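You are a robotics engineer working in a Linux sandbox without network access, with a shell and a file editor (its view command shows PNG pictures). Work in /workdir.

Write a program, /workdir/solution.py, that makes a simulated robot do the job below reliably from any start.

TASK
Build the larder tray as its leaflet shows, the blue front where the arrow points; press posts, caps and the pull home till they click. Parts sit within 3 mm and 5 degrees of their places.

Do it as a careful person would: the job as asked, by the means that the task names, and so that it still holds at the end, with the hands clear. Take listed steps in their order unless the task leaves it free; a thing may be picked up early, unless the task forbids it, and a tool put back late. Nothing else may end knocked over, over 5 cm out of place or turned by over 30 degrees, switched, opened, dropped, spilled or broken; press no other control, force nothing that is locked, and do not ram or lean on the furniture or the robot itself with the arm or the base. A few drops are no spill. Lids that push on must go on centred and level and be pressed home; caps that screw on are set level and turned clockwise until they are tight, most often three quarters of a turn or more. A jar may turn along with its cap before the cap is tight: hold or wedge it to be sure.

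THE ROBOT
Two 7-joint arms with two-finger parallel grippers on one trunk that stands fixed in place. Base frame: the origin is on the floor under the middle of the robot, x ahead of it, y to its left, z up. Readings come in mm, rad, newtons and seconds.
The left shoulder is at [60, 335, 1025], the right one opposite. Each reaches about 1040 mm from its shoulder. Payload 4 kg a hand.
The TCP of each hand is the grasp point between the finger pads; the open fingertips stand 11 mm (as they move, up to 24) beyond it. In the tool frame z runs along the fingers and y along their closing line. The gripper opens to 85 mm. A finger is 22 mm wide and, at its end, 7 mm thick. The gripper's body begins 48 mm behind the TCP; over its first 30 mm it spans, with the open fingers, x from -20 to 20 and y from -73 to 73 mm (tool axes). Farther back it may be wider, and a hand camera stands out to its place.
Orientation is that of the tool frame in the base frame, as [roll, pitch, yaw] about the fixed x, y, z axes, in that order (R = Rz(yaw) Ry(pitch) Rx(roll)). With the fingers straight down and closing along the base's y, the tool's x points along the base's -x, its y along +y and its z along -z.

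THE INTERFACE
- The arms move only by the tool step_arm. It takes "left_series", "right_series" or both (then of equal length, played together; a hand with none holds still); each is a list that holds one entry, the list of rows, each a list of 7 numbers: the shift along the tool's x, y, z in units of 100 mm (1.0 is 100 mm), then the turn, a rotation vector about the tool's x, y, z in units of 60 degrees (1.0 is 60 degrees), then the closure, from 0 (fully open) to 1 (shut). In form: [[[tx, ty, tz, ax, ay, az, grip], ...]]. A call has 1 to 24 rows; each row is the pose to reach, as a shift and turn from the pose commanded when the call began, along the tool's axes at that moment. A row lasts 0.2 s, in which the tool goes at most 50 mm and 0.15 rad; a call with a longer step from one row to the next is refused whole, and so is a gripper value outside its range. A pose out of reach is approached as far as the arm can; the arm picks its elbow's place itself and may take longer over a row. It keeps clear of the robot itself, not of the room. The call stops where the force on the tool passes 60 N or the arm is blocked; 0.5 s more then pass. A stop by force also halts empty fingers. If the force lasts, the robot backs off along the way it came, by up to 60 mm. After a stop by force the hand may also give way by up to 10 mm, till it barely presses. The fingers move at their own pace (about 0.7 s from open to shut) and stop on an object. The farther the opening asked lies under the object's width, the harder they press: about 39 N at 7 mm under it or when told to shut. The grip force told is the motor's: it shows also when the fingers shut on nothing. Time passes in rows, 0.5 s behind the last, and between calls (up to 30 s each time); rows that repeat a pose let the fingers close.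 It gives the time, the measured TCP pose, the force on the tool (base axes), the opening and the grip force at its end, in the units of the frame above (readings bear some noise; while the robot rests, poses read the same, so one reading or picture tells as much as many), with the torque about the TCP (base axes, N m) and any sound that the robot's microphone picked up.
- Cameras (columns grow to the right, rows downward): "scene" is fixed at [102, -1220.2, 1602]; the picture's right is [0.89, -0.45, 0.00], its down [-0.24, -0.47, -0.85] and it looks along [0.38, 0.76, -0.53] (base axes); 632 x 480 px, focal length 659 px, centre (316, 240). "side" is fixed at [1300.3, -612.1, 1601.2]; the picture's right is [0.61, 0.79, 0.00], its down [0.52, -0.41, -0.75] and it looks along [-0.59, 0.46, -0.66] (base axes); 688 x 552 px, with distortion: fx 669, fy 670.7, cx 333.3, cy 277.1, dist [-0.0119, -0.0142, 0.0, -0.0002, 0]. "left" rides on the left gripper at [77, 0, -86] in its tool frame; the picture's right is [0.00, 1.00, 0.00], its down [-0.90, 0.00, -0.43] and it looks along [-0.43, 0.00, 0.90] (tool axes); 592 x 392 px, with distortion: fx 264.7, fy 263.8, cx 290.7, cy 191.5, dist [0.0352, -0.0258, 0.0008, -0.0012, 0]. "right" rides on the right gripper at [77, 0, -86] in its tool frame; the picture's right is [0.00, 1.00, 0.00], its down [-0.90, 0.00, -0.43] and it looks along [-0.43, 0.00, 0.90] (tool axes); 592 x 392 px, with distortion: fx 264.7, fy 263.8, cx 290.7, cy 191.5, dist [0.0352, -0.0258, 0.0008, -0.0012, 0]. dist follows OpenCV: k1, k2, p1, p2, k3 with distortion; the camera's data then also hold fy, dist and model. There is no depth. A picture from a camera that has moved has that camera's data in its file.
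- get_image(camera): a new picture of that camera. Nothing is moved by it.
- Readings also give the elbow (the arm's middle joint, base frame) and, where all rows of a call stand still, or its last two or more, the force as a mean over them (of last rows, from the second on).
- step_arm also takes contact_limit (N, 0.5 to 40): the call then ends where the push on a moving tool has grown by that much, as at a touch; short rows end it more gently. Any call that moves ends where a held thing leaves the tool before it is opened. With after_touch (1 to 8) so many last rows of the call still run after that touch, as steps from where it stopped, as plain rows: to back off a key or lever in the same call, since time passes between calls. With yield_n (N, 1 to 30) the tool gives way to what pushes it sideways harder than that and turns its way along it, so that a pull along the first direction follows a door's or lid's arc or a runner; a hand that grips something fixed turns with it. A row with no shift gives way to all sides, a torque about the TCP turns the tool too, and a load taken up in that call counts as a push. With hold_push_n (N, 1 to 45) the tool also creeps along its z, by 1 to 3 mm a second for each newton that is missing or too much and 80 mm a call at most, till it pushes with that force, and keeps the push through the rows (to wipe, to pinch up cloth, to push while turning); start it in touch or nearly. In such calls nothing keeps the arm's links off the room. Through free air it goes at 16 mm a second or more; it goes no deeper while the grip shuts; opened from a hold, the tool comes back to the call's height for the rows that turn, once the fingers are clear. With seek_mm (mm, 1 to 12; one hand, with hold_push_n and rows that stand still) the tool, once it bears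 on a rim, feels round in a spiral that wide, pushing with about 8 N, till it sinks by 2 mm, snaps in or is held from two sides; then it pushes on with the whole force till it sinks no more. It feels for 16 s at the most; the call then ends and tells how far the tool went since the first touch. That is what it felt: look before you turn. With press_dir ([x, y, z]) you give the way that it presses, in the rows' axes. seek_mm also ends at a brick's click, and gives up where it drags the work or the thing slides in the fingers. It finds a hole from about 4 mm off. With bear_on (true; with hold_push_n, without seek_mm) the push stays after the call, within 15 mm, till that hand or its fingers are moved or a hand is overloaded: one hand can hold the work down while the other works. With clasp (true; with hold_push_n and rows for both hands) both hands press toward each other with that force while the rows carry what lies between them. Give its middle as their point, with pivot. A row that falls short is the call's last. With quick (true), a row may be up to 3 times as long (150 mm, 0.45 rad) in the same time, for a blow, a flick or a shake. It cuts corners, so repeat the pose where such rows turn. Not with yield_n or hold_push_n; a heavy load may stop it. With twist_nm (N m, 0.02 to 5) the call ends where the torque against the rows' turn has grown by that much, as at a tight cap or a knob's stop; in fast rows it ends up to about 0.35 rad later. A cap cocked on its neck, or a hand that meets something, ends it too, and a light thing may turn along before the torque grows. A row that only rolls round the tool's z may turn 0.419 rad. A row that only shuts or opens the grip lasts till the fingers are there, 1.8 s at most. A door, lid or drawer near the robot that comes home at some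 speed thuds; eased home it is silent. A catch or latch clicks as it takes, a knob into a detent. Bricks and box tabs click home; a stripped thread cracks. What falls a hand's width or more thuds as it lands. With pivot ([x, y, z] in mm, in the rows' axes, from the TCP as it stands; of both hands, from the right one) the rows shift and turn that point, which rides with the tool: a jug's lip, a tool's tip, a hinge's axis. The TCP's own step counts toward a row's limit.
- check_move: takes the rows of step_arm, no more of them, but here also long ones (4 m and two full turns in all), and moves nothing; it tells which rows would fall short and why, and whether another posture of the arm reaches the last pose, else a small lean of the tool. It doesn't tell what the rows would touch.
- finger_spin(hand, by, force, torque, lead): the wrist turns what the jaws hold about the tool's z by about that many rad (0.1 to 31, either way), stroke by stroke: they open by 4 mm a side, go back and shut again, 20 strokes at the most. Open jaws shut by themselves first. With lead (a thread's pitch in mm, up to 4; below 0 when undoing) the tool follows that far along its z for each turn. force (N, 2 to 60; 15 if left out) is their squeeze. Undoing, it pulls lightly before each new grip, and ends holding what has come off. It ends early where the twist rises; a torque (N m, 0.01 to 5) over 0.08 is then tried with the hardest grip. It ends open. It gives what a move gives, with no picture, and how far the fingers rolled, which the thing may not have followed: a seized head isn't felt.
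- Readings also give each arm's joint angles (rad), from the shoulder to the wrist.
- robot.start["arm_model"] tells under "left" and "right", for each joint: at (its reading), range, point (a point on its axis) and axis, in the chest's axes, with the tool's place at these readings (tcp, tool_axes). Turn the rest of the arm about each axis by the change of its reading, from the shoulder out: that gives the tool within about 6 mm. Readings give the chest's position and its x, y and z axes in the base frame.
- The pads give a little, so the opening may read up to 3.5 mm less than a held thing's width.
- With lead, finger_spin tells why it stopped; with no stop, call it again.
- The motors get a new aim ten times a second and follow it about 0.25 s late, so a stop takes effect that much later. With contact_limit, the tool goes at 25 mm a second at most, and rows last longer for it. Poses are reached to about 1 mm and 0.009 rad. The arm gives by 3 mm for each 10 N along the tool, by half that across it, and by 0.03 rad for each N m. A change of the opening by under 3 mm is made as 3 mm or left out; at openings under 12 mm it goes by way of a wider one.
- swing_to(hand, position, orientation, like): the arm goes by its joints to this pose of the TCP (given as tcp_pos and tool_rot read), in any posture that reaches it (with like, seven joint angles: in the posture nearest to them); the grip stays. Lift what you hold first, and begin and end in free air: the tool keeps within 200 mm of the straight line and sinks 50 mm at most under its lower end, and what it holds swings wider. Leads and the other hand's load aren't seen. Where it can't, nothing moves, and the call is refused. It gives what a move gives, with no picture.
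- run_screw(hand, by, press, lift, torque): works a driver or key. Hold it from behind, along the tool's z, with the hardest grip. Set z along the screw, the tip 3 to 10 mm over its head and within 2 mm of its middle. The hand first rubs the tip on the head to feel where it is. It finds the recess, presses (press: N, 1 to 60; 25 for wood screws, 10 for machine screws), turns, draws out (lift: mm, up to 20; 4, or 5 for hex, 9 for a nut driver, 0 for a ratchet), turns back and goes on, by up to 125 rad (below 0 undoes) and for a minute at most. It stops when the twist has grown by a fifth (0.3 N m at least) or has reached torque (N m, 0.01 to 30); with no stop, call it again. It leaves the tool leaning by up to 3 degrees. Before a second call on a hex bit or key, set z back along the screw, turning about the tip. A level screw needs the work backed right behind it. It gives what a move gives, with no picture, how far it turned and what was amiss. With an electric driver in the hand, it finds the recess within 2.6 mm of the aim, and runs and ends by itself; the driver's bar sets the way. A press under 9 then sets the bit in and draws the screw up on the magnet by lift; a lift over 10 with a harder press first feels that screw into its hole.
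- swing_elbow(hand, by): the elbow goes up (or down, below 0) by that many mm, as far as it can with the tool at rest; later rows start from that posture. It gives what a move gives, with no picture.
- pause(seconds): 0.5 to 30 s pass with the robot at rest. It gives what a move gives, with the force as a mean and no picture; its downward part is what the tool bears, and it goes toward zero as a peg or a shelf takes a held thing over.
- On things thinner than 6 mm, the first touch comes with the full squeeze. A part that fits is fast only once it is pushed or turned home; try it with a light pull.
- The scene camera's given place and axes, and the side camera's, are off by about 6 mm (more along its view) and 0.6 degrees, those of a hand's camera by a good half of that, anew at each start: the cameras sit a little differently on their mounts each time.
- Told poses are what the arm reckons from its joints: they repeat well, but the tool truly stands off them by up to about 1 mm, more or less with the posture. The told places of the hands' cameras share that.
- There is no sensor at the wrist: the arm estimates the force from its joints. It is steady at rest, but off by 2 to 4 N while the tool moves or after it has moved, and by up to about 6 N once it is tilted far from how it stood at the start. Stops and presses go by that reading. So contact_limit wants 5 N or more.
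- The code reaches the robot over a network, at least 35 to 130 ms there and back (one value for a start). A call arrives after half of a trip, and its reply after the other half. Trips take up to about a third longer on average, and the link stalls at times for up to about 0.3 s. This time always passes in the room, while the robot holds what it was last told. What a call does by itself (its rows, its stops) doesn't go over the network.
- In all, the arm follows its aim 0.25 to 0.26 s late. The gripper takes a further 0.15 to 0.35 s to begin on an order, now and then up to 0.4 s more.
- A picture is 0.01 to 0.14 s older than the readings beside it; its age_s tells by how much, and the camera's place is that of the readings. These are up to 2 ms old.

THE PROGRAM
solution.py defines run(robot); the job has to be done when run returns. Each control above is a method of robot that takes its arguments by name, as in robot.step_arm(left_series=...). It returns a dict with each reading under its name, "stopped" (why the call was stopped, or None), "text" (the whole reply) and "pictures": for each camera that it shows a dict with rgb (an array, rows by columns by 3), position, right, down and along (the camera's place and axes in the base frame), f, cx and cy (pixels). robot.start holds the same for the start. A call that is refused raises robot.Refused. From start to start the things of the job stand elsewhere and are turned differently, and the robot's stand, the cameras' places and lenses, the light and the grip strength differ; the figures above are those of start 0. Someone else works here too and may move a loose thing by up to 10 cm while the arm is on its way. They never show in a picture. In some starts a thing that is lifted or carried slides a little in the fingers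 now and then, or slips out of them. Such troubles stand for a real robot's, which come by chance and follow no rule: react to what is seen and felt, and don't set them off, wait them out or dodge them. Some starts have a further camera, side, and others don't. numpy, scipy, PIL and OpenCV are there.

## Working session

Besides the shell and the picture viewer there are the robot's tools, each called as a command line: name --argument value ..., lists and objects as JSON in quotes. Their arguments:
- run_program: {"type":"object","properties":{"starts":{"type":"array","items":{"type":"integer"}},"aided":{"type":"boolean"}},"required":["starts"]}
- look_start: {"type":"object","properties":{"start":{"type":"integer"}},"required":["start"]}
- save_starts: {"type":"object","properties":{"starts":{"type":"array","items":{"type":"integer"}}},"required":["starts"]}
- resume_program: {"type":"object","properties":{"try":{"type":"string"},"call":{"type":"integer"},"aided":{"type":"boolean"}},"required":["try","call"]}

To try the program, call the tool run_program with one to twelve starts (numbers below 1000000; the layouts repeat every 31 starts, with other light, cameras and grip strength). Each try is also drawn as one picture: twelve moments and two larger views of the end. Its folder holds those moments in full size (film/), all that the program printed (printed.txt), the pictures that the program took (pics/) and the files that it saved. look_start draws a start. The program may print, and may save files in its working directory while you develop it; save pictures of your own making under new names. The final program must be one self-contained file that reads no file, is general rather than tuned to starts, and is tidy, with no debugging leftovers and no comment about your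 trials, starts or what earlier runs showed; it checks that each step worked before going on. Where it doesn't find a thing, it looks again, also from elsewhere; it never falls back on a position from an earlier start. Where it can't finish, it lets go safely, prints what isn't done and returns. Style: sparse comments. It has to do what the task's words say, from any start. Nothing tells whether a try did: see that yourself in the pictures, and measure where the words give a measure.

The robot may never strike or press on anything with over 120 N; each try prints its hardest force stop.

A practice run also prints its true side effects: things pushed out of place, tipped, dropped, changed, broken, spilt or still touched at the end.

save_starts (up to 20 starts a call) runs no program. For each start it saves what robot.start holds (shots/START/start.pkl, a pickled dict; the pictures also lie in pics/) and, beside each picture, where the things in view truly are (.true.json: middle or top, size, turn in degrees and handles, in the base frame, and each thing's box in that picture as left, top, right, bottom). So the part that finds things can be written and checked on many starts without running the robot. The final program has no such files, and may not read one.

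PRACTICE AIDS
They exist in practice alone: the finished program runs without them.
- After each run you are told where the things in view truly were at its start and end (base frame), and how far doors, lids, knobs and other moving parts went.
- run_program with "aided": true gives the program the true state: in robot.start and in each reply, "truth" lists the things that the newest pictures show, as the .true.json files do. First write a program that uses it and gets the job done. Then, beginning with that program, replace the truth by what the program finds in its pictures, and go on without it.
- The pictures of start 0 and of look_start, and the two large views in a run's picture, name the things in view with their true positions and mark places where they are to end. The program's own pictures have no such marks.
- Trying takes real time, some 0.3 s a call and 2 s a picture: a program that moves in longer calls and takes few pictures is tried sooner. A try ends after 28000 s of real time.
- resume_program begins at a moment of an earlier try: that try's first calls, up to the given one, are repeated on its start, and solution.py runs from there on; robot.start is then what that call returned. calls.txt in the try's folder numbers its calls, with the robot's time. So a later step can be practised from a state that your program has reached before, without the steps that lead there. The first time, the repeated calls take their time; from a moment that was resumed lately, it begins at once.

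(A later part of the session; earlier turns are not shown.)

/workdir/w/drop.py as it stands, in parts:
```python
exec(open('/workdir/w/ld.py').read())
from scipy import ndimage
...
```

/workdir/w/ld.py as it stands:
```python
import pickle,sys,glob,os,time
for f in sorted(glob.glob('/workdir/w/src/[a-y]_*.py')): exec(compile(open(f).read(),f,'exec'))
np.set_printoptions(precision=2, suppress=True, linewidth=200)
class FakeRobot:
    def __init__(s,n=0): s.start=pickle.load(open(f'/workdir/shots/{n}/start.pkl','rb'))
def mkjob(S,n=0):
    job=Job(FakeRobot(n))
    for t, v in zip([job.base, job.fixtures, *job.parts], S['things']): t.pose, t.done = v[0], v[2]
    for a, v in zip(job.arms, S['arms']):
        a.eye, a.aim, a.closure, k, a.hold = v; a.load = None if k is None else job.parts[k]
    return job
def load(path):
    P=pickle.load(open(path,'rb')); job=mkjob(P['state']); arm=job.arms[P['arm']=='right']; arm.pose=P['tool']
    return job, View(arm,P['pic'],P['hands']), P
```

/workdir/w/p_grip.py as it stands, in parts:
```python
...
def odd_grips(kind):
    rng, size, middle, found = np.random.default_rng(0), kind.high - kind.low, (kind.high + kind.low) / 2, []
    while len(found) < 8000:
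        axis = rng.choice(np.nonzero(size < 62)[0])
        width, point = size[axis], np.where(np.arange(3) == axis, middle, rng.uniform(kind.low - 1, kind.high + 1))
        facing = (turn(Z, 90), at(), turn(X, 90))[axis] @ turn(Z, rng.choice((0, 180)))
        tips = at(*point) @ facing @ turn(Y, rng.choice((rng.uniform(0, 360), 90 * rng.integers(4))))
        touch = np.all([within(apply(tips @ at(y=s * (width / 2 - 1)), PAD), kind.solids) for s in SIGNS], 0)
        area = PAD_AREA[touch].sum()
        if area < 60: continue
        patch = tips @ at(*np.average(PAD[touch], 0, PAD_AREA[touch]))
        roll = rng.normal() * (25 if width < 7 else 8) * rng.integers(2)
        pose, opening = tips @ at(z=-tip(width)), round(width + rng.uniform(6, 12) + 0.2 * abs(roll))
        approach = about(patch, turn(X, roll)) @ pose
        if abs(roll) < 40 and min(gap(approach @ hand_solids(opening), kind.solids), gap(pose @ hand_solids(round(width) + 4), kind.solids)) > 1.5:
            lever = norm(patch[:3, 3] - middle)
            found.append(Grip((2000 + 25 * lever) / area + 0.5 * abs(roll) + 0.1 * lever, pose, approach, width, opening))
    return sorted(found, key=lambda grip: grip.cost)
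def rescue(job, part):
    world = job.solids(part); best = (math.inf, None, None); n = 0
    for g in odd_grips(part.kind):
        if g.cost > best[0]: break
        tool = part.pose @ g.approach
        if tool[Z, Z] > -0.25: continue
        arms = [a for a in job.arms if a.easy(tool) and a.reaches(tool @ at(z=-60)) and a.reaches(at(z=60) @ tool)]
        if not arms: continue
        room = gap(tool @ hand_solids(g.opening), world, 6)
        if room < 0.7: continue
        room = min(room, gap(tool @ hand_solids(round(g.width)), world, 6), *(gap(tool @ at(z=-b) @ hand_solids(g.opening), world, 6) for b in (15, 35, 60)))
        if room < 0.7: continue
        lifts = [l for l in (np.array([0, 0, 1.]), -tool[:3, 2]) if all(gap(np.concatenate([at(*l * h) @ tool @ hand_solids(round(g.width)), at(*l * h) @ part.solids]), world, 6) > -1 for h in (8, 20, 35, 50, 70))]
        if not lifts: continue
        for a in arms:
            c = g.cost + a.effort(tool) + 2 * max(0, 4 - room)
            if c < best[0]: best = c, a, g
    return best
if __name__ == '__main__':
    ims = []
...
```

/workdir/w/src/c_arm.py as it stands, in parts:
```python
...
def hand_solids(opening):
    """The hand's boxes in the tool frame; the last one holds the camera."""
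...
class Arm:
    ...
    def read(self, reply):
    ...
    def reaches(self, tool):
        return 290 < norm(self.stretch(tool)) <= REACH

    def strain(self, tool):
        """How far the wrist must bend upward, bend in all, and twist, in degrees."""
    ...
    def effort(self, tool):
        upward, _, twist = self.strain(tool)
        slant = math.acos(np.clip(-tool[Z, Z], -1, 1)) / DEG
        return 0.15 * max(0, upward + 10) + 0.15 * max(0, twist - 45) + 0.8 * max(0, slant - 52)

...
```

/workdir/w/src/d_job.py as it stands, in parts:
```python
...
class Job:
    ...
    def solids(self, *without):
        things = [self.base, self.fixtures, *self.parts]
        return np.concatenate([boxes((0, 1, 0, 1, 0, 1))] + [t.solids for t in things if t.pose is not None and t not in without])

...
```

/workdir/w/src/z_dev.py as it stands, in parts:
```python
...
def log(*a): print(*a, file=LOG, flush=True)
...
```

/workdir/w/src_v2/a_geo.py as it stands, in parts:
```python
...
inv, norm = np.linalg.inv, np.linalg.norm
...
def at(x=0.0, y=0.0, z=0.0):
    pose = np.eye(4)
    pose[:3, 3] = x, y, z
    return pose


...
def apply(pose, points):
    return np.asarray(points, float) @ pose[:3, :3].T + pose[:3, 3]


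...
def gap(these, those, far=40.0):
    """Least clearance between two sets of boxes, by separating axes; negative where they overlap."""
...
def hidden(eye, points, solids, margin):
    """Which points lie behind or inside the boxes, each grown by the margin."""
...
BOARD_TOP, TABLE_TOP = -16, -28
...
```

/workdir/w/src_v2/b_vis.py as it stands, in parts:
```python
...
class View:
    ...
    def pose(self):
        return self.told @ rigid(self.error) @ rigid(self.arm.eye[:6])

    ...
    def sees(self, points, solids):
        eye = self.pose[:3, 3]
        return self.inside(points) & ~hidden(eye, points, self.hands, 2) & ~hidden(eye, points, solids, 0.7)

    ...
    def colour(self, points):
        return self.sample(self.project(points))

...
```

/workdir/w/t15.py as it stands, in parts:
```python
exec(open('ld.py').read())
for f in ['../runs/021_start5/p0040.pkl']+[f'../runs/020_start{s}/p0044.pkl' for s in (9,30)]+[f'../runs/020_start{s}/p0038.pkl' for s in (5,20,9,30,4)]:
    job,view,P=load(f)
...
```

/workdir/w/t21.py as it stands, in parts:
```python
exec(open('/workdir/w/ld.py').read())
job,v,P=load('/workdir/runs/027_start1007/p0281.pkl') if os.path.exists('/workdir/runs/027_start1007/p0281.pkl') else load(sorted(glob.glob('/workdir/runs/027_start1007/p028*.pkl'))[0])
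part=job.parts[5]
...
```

View /workdir/w/tmp.png

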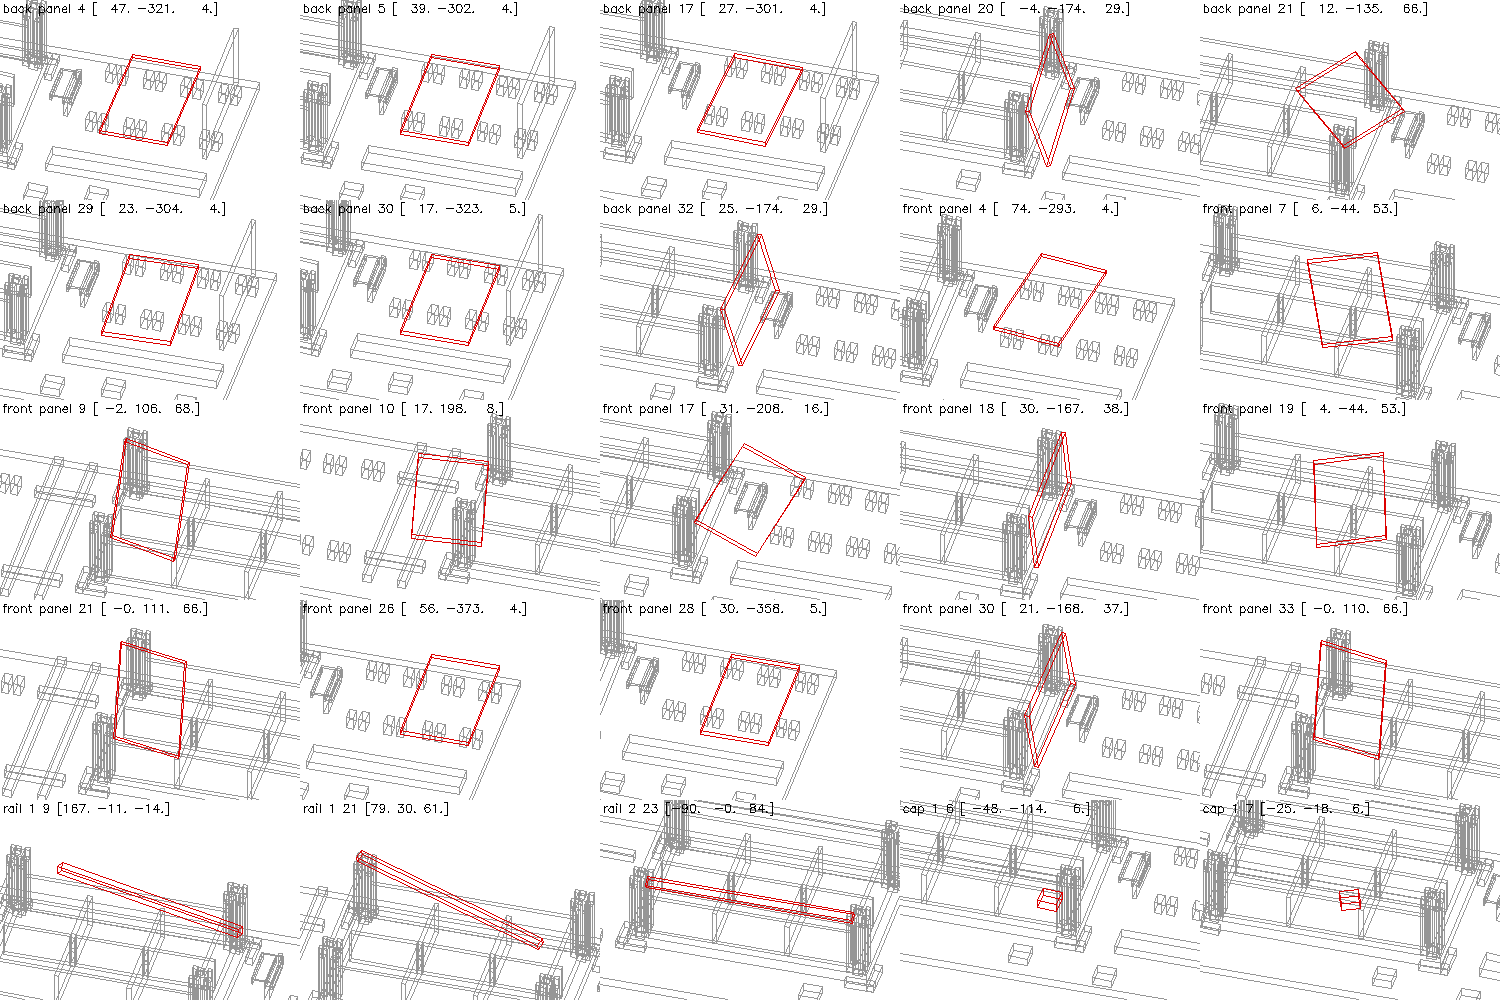

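```bash
cd /workdir; python3 - <<'E'
s=open('w/p_grip.py').read()
a=s.index("def rescue(job, part):"); b=s.index("if __name__ == '__main__':")
s=s[:a]+'''LIFTS = [np.array([x, y, 1]) / norm([x, y, 1]) for x in (0, -0.5, 0.5) for y in (0, -0.5, 0.5)]
def loose(a, tool):
    if not a.reaches(tool): return False
    upward, bend, twist = a.strain(tool)
    return upward < 75 and bend < 112 and twist < 140
def rescue(job, part):
    world = job.solids(part); best = (math.inf, None, None); n = 0; why = [0] * 5
    sw = lambda l, S: min(gap(at(*l * h) @ S, world, 6) for h in (6, 14, 25, 40, 55, 70))
    graze = [(max(0, -sw(l, part.solids)) * 4 + 3 * (k > 0), l) for k, l in enumerate(LIFTS)]
    for g in odd_grips(part.kind):
        if g.cost > best[0]: break
        tool = part.pose @ g.approach
        if tool[Z, Z] > -0.1: continue
        room = gap(tool @ hand_solids(g.opening), world, 6)
        if room < 0.7: continue
        why[0] += 1
        room = min(room, gap(tool @ hand_solids(round(g.width + 0.25 * (g.opening - g.width))), world, 6), *(gap(tool @ at(z=-b) @ hand_solids(g.opening), world, 6) for b in (15, 35, 60)))
        if room < 0.7: continue
        why[1] += 1
        arms = [a for a in job.arms if loose(a, tool) and a.reaches(tool @ at(z=-60))]
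        if not arms: continue
        why[2] += 1
        for price, l in sorted(graze, key=lambda o: o[0]):
            ok = [a for a in arms if a.reaches(at(*l * 70) @ tool)]
            if ok and sw(l, tool @ hand_solids(round(g.width))) > 0:
                for a in ok:
                    c = g.cost + a.effort(tool) + 2 * max(0, 4 - room) + price
                    if c < best[0]: best = c, a, g
                break
    if best[1] is None: print('   ', part.name, apply(inv(job.base.pose), part.centre).round(), job.base.pose[1, 3], why)
    return best
'''+s[b:]
s=s.replace("(25 if width < 7 else 8)","(32 if width < 7 else 10)").replace("abs(roll) < 40","abs(roll) < 50").replace("< 8000","< 16000")
open('w/p_grip.py','w').write(s)
E
export OMP_NUM_THREADS=1 OPENBLAS_NUM_THREADS=1; (python3 w/p_grip.py w/fA.png 0 1 2 3 4 5 6 7 8 > w/dA.txt 2>&1 &); python3 w/p_grip.py w/fB.png 9 10 11 12 15 17 2>&1 | tail -42; sleep 55; cat w/dA.txt
```

```text
    back panel [  27. -301.    5.] -30.0 [1, 1, 0, 0, 0]
back panel fails 1 of 20 cost [34. 71.] 36
    front panel [  74. -293.    5.] -130.0 [18, 17, 0, 0, 0]
    front panel [ 17. 198.  10.] -130.0 [0, 0, 0, 0, 0]
    front panel [  30. -167.   39.] -30.0 [0, 0, 0, 0, 0]
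    front panel [  4. -44.  55.] -30.0 [0, 0, 0, 0, 0]
    front panel [  21. -168.   39.] 70.0 [0, 0, 0, 0, 0]
front panel fails 5 of 24 cost [37. 58.] 29
    rail 1 [167. -11. -14.] -130.0 [0, 0, 0, 0, 0]
rail 1 fails 1 of 24 cost [13. 27.] 19
rail 2 fails 0 of 26 cost [13. 24.] 5
cap 3 fails 0 of 36 cost [15. 16.] 26
    pull [ 33. -91.   6.] -130.0 [0, 0, 0, 0, 0]
    pull [67. 13.  6.] -130.0 [0, 0, 0, 0, 0]
    pull [ 29. 106.  15.] -130.0 [0, 0, 0, 0, 0]
    pull [ 51. 116.   6.] -130.0 [0, 0, 0, 0, 0]
    pull [ 50. -91.   6.] -30.0 [0, 0, 0, 0, 0]
    pull [  36. -103.    6.] -30.0 [0, 0, 0, 0, 0]
    pull [57.  3.  6.] -30.0 [0, 0, 0, 0, 0]
    pull [ 51. 114.   6.] -30.0 [0, 0, 0, 0, 0]
    pull [  43. -182.  -10.] 70.0 [0, 0, 0, 0, 0]
    pull [ 33. -96.   6.] 70.0 [0, 0, 0, 0, 0]
    pull [57.  9.  6.] 70.0 [0, 0, 0, 0, 0]
    pull [49. 94.  6.] 70.0 [0, 0, 0, 0, 0]
    pull [ 53. 121.  15.] 70.0 [0, 0, 0, 0, 0]
pull fails 13 of 32 cost [33. 43.] 43
    post 1 [186. 161. -15.] -30.0 [9, 9, 0, 0, 0]
post 1 fails 1 of 36 cost [ 9. 11.] 33
    post 2 [  36. -234.   -3.] -130.0 [0, 0, 0, 0, 0]
    post 2 [  33. -234.   -3.] 70.0 [0, 0, 0, 0, 0]
post 2 fails 2 of 36 cost [ 9. 23.] 14
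post 3 fails 0 of 36 cost [ 9. 11.] 7
post 4 fails 0 of 36 cost [10. 13.] 10
    long divider [-19. 336.   5.] 70.0 [5, 5, 0, 0, 0]
long divider fails 1 of 29 cost [26. 59.] 36
    cross divider 1 [  48. -283.    5.] 70.0 [0, 0, 0, 0, 0]
    cross divider 1 [  46. -283.    5.] 70.0 [0, 0, 0, 0, 0]
cross divider 1 fails 2 of 23 cost [13. 25.] 31
cross divider 2 fails 0 of 25 cost [19. 25.] 14
side pane 1 fails 0 of 25 cost [21. 32.] 25
side pane 2 fails 0 of 28 cost [15. 23.] 8
```

```bash
cd /workdir; cat > w/t23.py <<'E'
exec(open('/workdir/w/ld.py').read())
def feat(rgb):
    l=np.log(np.asarray(rgb,float)+8); return np.stack([l[...,0]-l[...,1],l[...,2]-l[...,1],l.mean(-1)],-1)
def surf(kind):
    r=np.random.default_rng(0); P=[]
    for b in kind.solids:
        p=r.uniform(-.8,.8,(150,3)); ax=r.integers(3,size=150); p[np.arange(150),ax]=r.choice((-1,1),150); P.append(apply(b,p))
    return np.concatenate(P)
for run in ['021_start5','023_start102','024_start123','027_start1003','027_start1007','027_start1013']:
    acc={}
    for f in sorted(glob.glob(f'/workdir/runs/{run}/p0*.pkl'))[11::7]:
        job,v,P=load(f)
        if job.base.pose is None: continue
        for t in [job.base,job.fixtures]+job.parts:
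            if t.pose is None: continue
            if t is job.fixtures:
                for nm,z,xs,ys in(('board',BOARD_TOP,(-180,140),(-440,440)),('table',TABLE_TOP,(-220,200),(-590,590))):
                    r=np.random.default_rng(0); W=apply(t.pose,np.c_[r.uniform(*xs,900),r.uniform(*ys,900),np.full(900,z+1.)]); ok=v.sees(W,job.solids())
                    if ok.sum()>30: acc.setdefault((nm,P['arm']),[]).append(np.median(feat(v.colour(W[ok])),0))
                continue
            W=apply(t.pose,surf(t.kind)); ok=v.sees(W,job.solids(t))&~hidden(v.pose[:3,3],W,t.solids,-0.05)
            if ok.sum()>20: acc.setdefault((t.name.rstrip(' 1234'),P['arm']),[]).append(np.median(feat(v.colour(W[ok])),0))
    print(run)
    for arm in('left','right'):
        w=np.median(acc['base',arm],0); s=f'  {arm[0]} white{w} sd{np.std(acc["base",arm],0)} '
        for nm in ['board','table','post','cross divider','side pane','back panel','front panel','rail','cap','pull']:
            if (nm,arm) in acc and arm=='right' : s+=f'{nm[:5]}{(np.median(acc[nm,arm],0)-w).round(2).tolist()} '.replace(', ',' ').replace('0.','.')
        print(s)
E
python3 w/t23.py
```

```text
021_start5
  l white[ 0.11 -0.24  4.16] sd[0.05 0.06 0.27] 
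  r white[ 0.1  -0.15  4.62] sd[0.03 0.03 0.08] board[.09 -.1 -.05] table[.06 -.1 .43] post[-.01 .01 -.05] cross[.19 -.32 .04] front[.03 -.01 -.29] rail[.06 -.08 -.46] cap[-.05 .08 .01] pull[.27 -.75 -.73] 
023_start102
  l white[ 0.11 -0.17  4.47] sd[0.02 0.04 0.51] 
  r white[ 0.07 -0.1   4.48] sd[0.03 0.03 0.09] board[.13 -.13 .06] table[.09 -.12 .51] post[.01 -.01 -.03] cross[.21 -.34 .06] side [-.19 -.03 .34] front[-.19 .21 -.14] rail[.09 -.09 -.19] cap[-.03 .06 -.25] pull[.25 -.58 -.64] 
024_start123
  l white[ 0.02 -0.09  4.67] sd[0.02 0.05 0.48] 
  r white[ 0.08 -0.13  4.88] sd[0.01 0.01 0.17] board[.11 -.13 -.23] table[.09 -.12 .15] post[.02 -.01 -.18] cross[.2 -.31 .04] side [-.16 -.01 .13] back [-.02 .01 -.23] front[-.18 .2 -.14] rail[-.0 .01 .02] cap[-.03 .06 -.35] pull[.2 -.51 -.36] 
027_start1003
  l white[ 0.13 -0.21  4.13] sd[0.05 0.06 0.43] 
  r white[ 0.01 -0.08  4.99] sd[0.03 0.03 0.33] board[.15 -.15 -.24] table[.11 -.12 .12] post[.03 -.0 -.26] cross[.21 -.35 .07] side [-.16 -.04 -.01] back [.02 .01 -.02] front[-.18 .21 -.45] rail[.06 -.05 -.31] cap[.01 .03 -.9] pull[.25 -.57 -.61] 
027_start1007
  l white[ 0.16 -0.16  3.9 ] sd[0. 0. 0.] 
  r white[ 0.03 -0.04  4.86] sd[0.02 0.02 0.09] board[.11 -.11 -.13] table[.09 -.1 .34] post[.03 -.02 -.21] cross[.21 -.31 -.22] back [.06 -.05 -.46] front[-.11 .15 -.59] rail[.11 -.07 -.27] cap[-.02 .05 -.6] pull[.22 -.5 -.7] 
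027_start1013
  l white[ 0.13 -0.14  4.53] sd[0.03 0.04 0.76] 
  r white[ 0.1  -0.15  4.85] sd[0.04 0.05 0.43] board[.08 -.09 -.35] table[.06 -.09 .12] post[-.03 .04 -.27] cross[.17 -.29 -.09] side [-.18 .03 .17] back [-.03 .03 -.22] front[-.14 .18 -.48] rail[.01 -.01 -.35] cap[-.03 .05 -.66] pull[.21 -.54 -1.1] 
```

```bash
cd /workdir; ls; ls w w/src; wc -l w/src/*.py; cat w/mk.sh; cat w/src/a_geo.py
```

```text
__pycache__
pics
runs
shots
solution.py
start0
w
w:
a.png
b.png
cal1.py
cal2.py
cal_006_start0_l.pkl
cal_006_start0_r.pkl
cal_009_start0_l.pkl
cal_009_start0_r.pkl
capfit.py
capposes.pkl
cfg.json
dA.txt
drop.py
dropsA.pkl
dropsB.pkl
ex1.py
ex2.py
ex3.py
ex4.py
ex5.py
ex6.py
ex7.py
ex8.py
exp1.py
exp2.py
fA.png
fB.png
geo.py
kin.py
ld.py
lib0.py
m.png
meas.py
mk.sh
mont.py
p_grip.py
show.py
src
src_v1
src_v2
t1.py
t10.py
t11.py
t12.py
t13.py
t14.py
t15.py
t2.py
t20.py
t21.py
t22.py
t23.py
t3.py
t4.py
t5.py
t6.py
t7.py
t8.py
t9.py
tmp.jpg
tmp.png
vis0.py

w/src:
a_geo.py
b_vis.py
c_arm.py
d_job.py
z_dev.py
  275 w/src/a_geo.py
  264 w/src/b_vis.py
  191 w/src/c_arm.py
  609 w/src/d_job.py
  127 w/src/z_dev.py
 1466 total
#!/bin/bash
# usage: mk.sh 'python dict'
cd /workdir/w; (cat src/[a-y]_*.py; echo "CFG = ${1:-{\}}"; cat src/z_dev.py) > ../solution.py; python3 -m py_compile ../solution.py
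"""Builds the larder tray with two arms, guided by the hand cameras.

Lengths are mm, poses are 4x4 matrices. The kit's frame lies in the middle of the base plate's top,
with y along the arrow. A box is the affine image of the cube [-1, 1]^3.
"""
import copy
import functools
import itertools
import math
import re
from dataclasses import dataclass

import cv2
import numpy as np
from scipy.spatial.transform import Rotation

inv, norm = np.linalg.inv, np.linalg.norm
DEG = math.pi / 180
X, Y, Z = 0, 1, 2
SIGNS = (1, -1)
CUBE = np.array(list(itertools.product(SIGNS, repeat=3)), float)
CUBE_EDGES = np.array([(a, b) for a, b in itertools.combinations(CUBE, 2) if abs(a - b).sum() == 2])


class Setback(Exception):
    """A step did not go as planned."""


# ---------------------------------------------------------------- geometry

def at(x=0.0, y=0.0, z=0.0):
    pose = np.eye(4)
    pose[:3, 3] = x, y, z
    return pose


def turn(axis, degrees):
    pose, i, j = np.eye(4), (axis + 1) % 3, (axis + 2) % 3
    pose[i, i] = pose[j, j] = math.cos(degrees * DEG)
    pose[j, i] = math.sin(degrees * DEG)
    pose[i, j] = -pose[j, i]
    return pose


def rigid(twist):
    twist = np.array(twist, float)
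    pose = np.tile(np.eye(4), twist.shape[:-1] + (1, 1))
    pose[..., :3, :3] = Rotation.from_rotvec(twist[..., 3:]).as_matrix()
    pose[..., :3, 3] = twist[..., :3]
    return pose


def between(a, b):
    """Shift and rotation vector from pose a to pose b, in a's axes."""
    step = inv(a) @ b
    return np.r_[step[:3, 3], Rotation.from_matrix(step[:3, :3]).as_rotvec()]


def apart(a, b):
    step = between(a, b)
    return norm(step[:3]), norm(step[3:]) / DEG


def steps(a, b, mm, degrees):
    distance, angle = apart(a, b)
    count = max(1, math.ceil(distance / mm), math.ceil(angle / degrees))
    return list(a @ rigid(np.outer(np.arange(1, count + 1) / count, between(a, b))))


def about(frame, motion):
    return frame @ motion @ inv(frame)


def apply(pose, points):
    return np.asarray(points, float) @ pose[:3, :3].T + pose[:3, 3]


def heading(pose):
    return math.atan2(pose[1, 0], pose[0, 0]) / DEG


def lean(pitch, yaw=0.0):
    """Tool pointing down and, by pitch, towards the bearing yaw, with its camera on top."""
    return turn(Z, yaw) @ turn(Y, -pitch) @ turn(X, 180)


def spread(*values):
    """Three distances and three angles in degrees, as the spread of a twist."""
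    return np.array(values, float) * [1, 1, 1, DEG, DEG, DEG]


def boxes(*limits):
    """Boxes from (x0, x1, y0, y1, z0, z1)."""
    spans = np.array(limits, float).reshape(-1, 3, 2)
    return np.array([at(*s.mean(1)) @ np.diag([*abs(s[:, 1] - s[:, 0]) / 2, 1]) for s in spans])


def beam(a, b, half_width, half_depth):
    """Box from a to b; its width lies as nearly along x as it can."""
    a, b = np.array(a, float), np.array(b, float)
    depth = np.cross(b - a, [1, 0, 1e-6])
    width = np.cross(depth, b - a)
    box = at(*(a + b) / 2)
    box[:3, :3] = np.c_[width / norm(width) * half_width, depth / norm(depth) * half_depth, (b - a) / 2]
    return box[None]


def gap(these, those, far=40.0):
    """Least clearance between two sets of boxes, by separating axes; negative where they overlap."""
    offset = those[None, :, :3, 3] - these[:, None, :3, 3]
    extent = abs(these[:, None, :3, :3]).sum(3) + abs(those[None, :, :3, :3]).sum(3)
    i, j = np.nonzero((abs(offset) - extent).max(2) < far)
    if not len(i):
        return far
    a, b = these[i, :3, :3].transpose(0, 2, 1), those[j, :3, :3].transpose(0, 2, 1)
    axes = np.concatenate([a, b, np.cross(a[:, :, None], b[:, None]).reshape(-1, 9, 3)], 1)
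    axes /= np.maximum(norm(axes, axis=2, keepdims=True), 1e-9)
    widths = abs(axes @ np.concatenate([a, b], 1).transpose(0, 2, 1)).sum(2)
    gaps = np.where(widths > 1e-3, abs(axes @ offset[i, j, :, None])[..., 0] - widths, -np.inf)
    return min(far, gaps.max(1).min())


def hidden(eye, points, solids, margin):
    """Which points lie behind or inside the boxes, each grown by the margin."""
    result = np.zeros(len(points), bool)
    for box, back in zip(solids, inv(solids)):
        size = 1 + margin / norm(box[:3, :3], axis=0)
        start = apply(back, eye)
        ray = apply(back, points) - start
        ray[abs(ray) < 1e-9] = 1e-9
        t0, t1 = (-size - start) / ray, (size - start) / ray
        enter, leave = np.minimum(t0, t1).max(1), np.maximum(t0, t1).min(1)
        result |= (enter < leave) & (leave > 0) & (enter < 1)
    return result


def along(segments, spacing):
    """Points on line segments, and their directions."""
    points, directions = [], []
    for a, b in np.array(segments, float):
        length = norm(b - a)
        count = int(max(0, length - 3) / min(spacing, max(2, length / 12))) + 1
        share = 0.5 + (np.arange(count) - (count - 1) / 2) * max(0, length - 3) / max(1, count - 1) / length
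        points += list(a + np.outer(share, b - a))
        directions += [(b - a) / length] * count
    return np.array(points), np.array(directions)


def outer_edges(solids, spacing):
    """Points on the convex edges of a union of boxes, and their directions."""
    points, directions = along([edge for box in solids for edge in apply(box, CUBE_EDGES)], spacing)
    probes = points[:, None] + 0.05 * CUBE
    inside = np.any([abs(apply(back, probes)).max(2) < 1 for back in inv(solids)], 0)
    convex = inside.sum(1) == 2
    return points[convex], directions[convex]


# ---------------------------------------------------------------- the kit

BOARD_TOP, TABLE_TOP = -16, -28


@dataclass(eq=False)
class Kind:
    solids: np.ndarray
    edges: tuple = None
    top: float = 0        # height of the edge or face that is gripped
    thick: float = 6      # between the jaws
    depths: tuple = ()    # how far the fingers may reach below the top
    offsets: tuple = (0,)
    pitches: range = range(10, 65, 5)
    rolls: tuple = (0,)   # of the hand against the part that its holder allows
    turns: tuple = (0, 180)
    gates: tuple = ()     # heights over its seat at which it enters something
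    holder: tuple = ()    # the same for its holder
    play: float = 0       # across its last gate, if it may go in leaning
    button: tuple = ()    # where it is pressed home
    bright: bool = False  # its edges run with the brighter side on their right

    def __post_init__(self):
        self.edges = self.edges or outer_edges(self.solids, 5)
        corners = np.concatenate([apply(box, CUBE) for box in self.solids])
        self.low, self.high = corners.min(0), corners.max(0)
        self.corners = np.where(CUBE > 0, self.high, self.low)


def base_outline():
    def square(x, y, half):
        return [(x - half, y - half), (x - half, y + half), (x + half, y + half), (x + half, y - half)]
    g, arm, end = 3.45, 86.5, 146.5
    grooves = [(-g, -end), (-g, -50 - g), (-arm, -50 - g), (-arm, -50 + g), (-g, -50 + g),
               (-g, 50 - g), (-arm, 50 - g), (-arm, 50 + g), (-g, 50 + g), (-g, end)]
    loops = [[(105, -165), (105, 165), (-105, 165), (-105, -165)],
             grooves + [(-x, -y) for x, y in grooves],
             [(-50.3, 81), (-50.3, 107.8), (-59.1, 107.8), (-45, 128.8), (-30.9, 107.8), (-39.7, 107.8), (-39.7, 81)]]
    loops += [square(90 * i, 150 * j, 7.15) for i in SIGNS for j in SIGNS]
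    return along([[(*loop[k - 1], 0), (*loop[k], 0)] for loop in loops for k in range(len(loop))], 4)


def plate(length, height, slots=(), solid=(0, 0), **more):
    """A 6 mm plate; at its slots only the heights within solid remain."""
    cuts = [-length / 2] + [x + side for x in slots for side in (-3.7, 3.7)] + [length / 2]
    pieces = [(a, b, -3, 3, *(solid if k % 2 else (0, height))) for k, (a, b) in enumerate(zip(cuts, cuts[1:]))]
    return Kind(boxes(*pieces), top=height, depths=(26, 20, 15, 12), offsets=(0, -12, 12, -22, 22, -30, 30),
                rolls=(0, -1.5, 1.5), holder=(14,), **more)


BASE = Kind(boxes((-105, 105, -165, 165, BOARD_TOP, 0)), base_outline(), bright=True)
POST = Kind(boxes((-6.7, 6.7, -6.7, 6.7, -10, 0), (-7, 7, -7, 7, 0, 96), (-4, 4, -4, 4, 96, 103),
                  *[(inner * i, 13 * i, inner * j, 13 * j, *heights) for i in SIGNS for j in SIGNS
                    for inner, heights in ((3.9, (0, 80)), (7, (80, 96)))]),
            top=96, thick=26, depths=(37,), turns=(0, 90, 180, 270), gates=(10,), holder=(10,), button=(0, 0, 103))
LONG = plate(292, 50, (-50, 50), (0, 25), gates=(5,))
CROSS = plate(172, 50, (0,), (25, 50), gates=(50, 25, 5))
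PANE = plate(284, 58, gates=(96, 80), play=2.2)
PANEL = plate(164, 94, gates=(96, 80))
RAIL = Kind(boxes((-142, 142, -6, 6, 0, 12)), top=12, thick=12, depths=(19, 16), offsets=(0, -12, 12, -22, 22),
            rolls=(0, -8, 8), gates=(16,), play=1.6)
CAP = Kind(boxes((-13.1, 13.1, -13.1, 13.1, 0, 12)), top=12, thick=27, depths=(10, 7), offsets=(0, -4, 4),
           pitches=range(-60, 61, 10), rolls=(0, -8, 8), turns=(0, 90, 180, 270), gates=(7,), button=(0, 0, 12))
CAP_FLIP = about(at(z=6), turn(X, 180))
PULL = Kind(boxes((-14.8, 14.8, -28, 28, 0, 2.5), (-14.8, -12.4, -28, 28, -10, 0), (-5.6, -3.2, -28, 28, -10, 0),
                  (12.4, 14.8, -28, 28, -7, 0)),
            top=2.5, thick=56, depths=(16, 13, 10), offsets=(0, -4, 4, -8, 8, -12, 12), turns=(0,),
            gates=(10,), holder=(10,), button=(-8, 0, 2.5))

# name, kind, place in its holder, place in the tray; in the leaflet's order
LEAFLET = [
    *[(f'post {k + 1}', POST, at(-90, -241 - 56 * k, -3), at(x, y))
      for k, (x, y) in enumerate([(90, 150), (90, -150), (-90, 150), (-90, -150)])],
    ('long divider', LONG, at(-20, 318, -12), at(0, 0, -5) @ turn(Z, 90)),
    ('cross divider 1', CROSS, at(48, -262, -12), at(0, -50, -5)),
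    ('cross divider 2', CROSS, at(48, -314, -12), at(0, 50, -5)),
    ('side pane 1', PANE, at(-20, 370, -12), at(90) @ turn(Z, 90)),
    ('side pane 2', PANE, at(-20, 420, -12), at(-90) @ turn(Z, 90)),
    ('back panel', PANEL, at(48, -366, -12), at(0, -150)),
    ('front panel', PANEL, at(48, -418, -12), at(0, 150)),
    ('rail 1', RAIL, at(-20, 265, -4), at(90, 0, 80) @ turn(Z, 90)),
    ('rail 2', RAIL, at(-20, 217, -4), at(-90, 0, 80) @ turn(Z, 90)),
    *[(f'cap {k + 1}', CAP, None, at(x, y, 96))
      for k, (x, y) in enumerate([(90, 150), (90, -150), (-90, 150), (-90, -150)])],
    ('pull', PULL, at(44, -206, 8) @ turn(Z, 90), at(0, 159, 94) @ turn(Z, 90)),
]

BOARD = (-183, 143, -447, 447, TABLE_TOP, BOARD_TOP)
FIXTURES = Kind(boxes(
    (-260, 500, -900, 900, -70, TABLE_TOP), BOARD,
    (215, 480, -330, 330, TABLE_TOP, 250),    # the leaflet on its stand
    (-108, -72, -431, -219, BOARD_TOP, -3), (9, 79, -218, -212, BOARD_TOP, 8),
    *[(x - 6, x + 6, 201, 282, BOARD_TOP, -4) for x in (-105, 65)],
    *[(home[0, 3] + 0.6 * i * kind.high[X] - 9, home[0, 3] + 0.6 * i * kind.high[X] + 9,
       home[1, 3] + 3.5 * j, home[1, 3] + 13.5 * j, BOARD_TOP, 2)
      for _, kind, home, _ in LEAFLET if kind.thick == 6 for i in SIGNS for j in SIGNS],
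    *[(x * i, 117 * i, y * j, 178 * j, BOARD_TOP, -5) for i in SIGNS for j in SIGNS for x, y in ((74, 168), (107, 138))],
), edges=((), ()))


@dataclass(eq=False)
class Thing:
    name: str
    kind: Kind
    pose: np.ndarray = None
    home: np.ndarray = None    # in its holder, and
    seat: np.ndarray = None    # in the tray, both in the kit's frame
    done: bool = False

    @property
    def solids(self):
        return self.pose @ self.kind.solids

    @property
    def centre(self):
        return apply(self.pose, (self.kind.low + self.kind.high) / 2)
```

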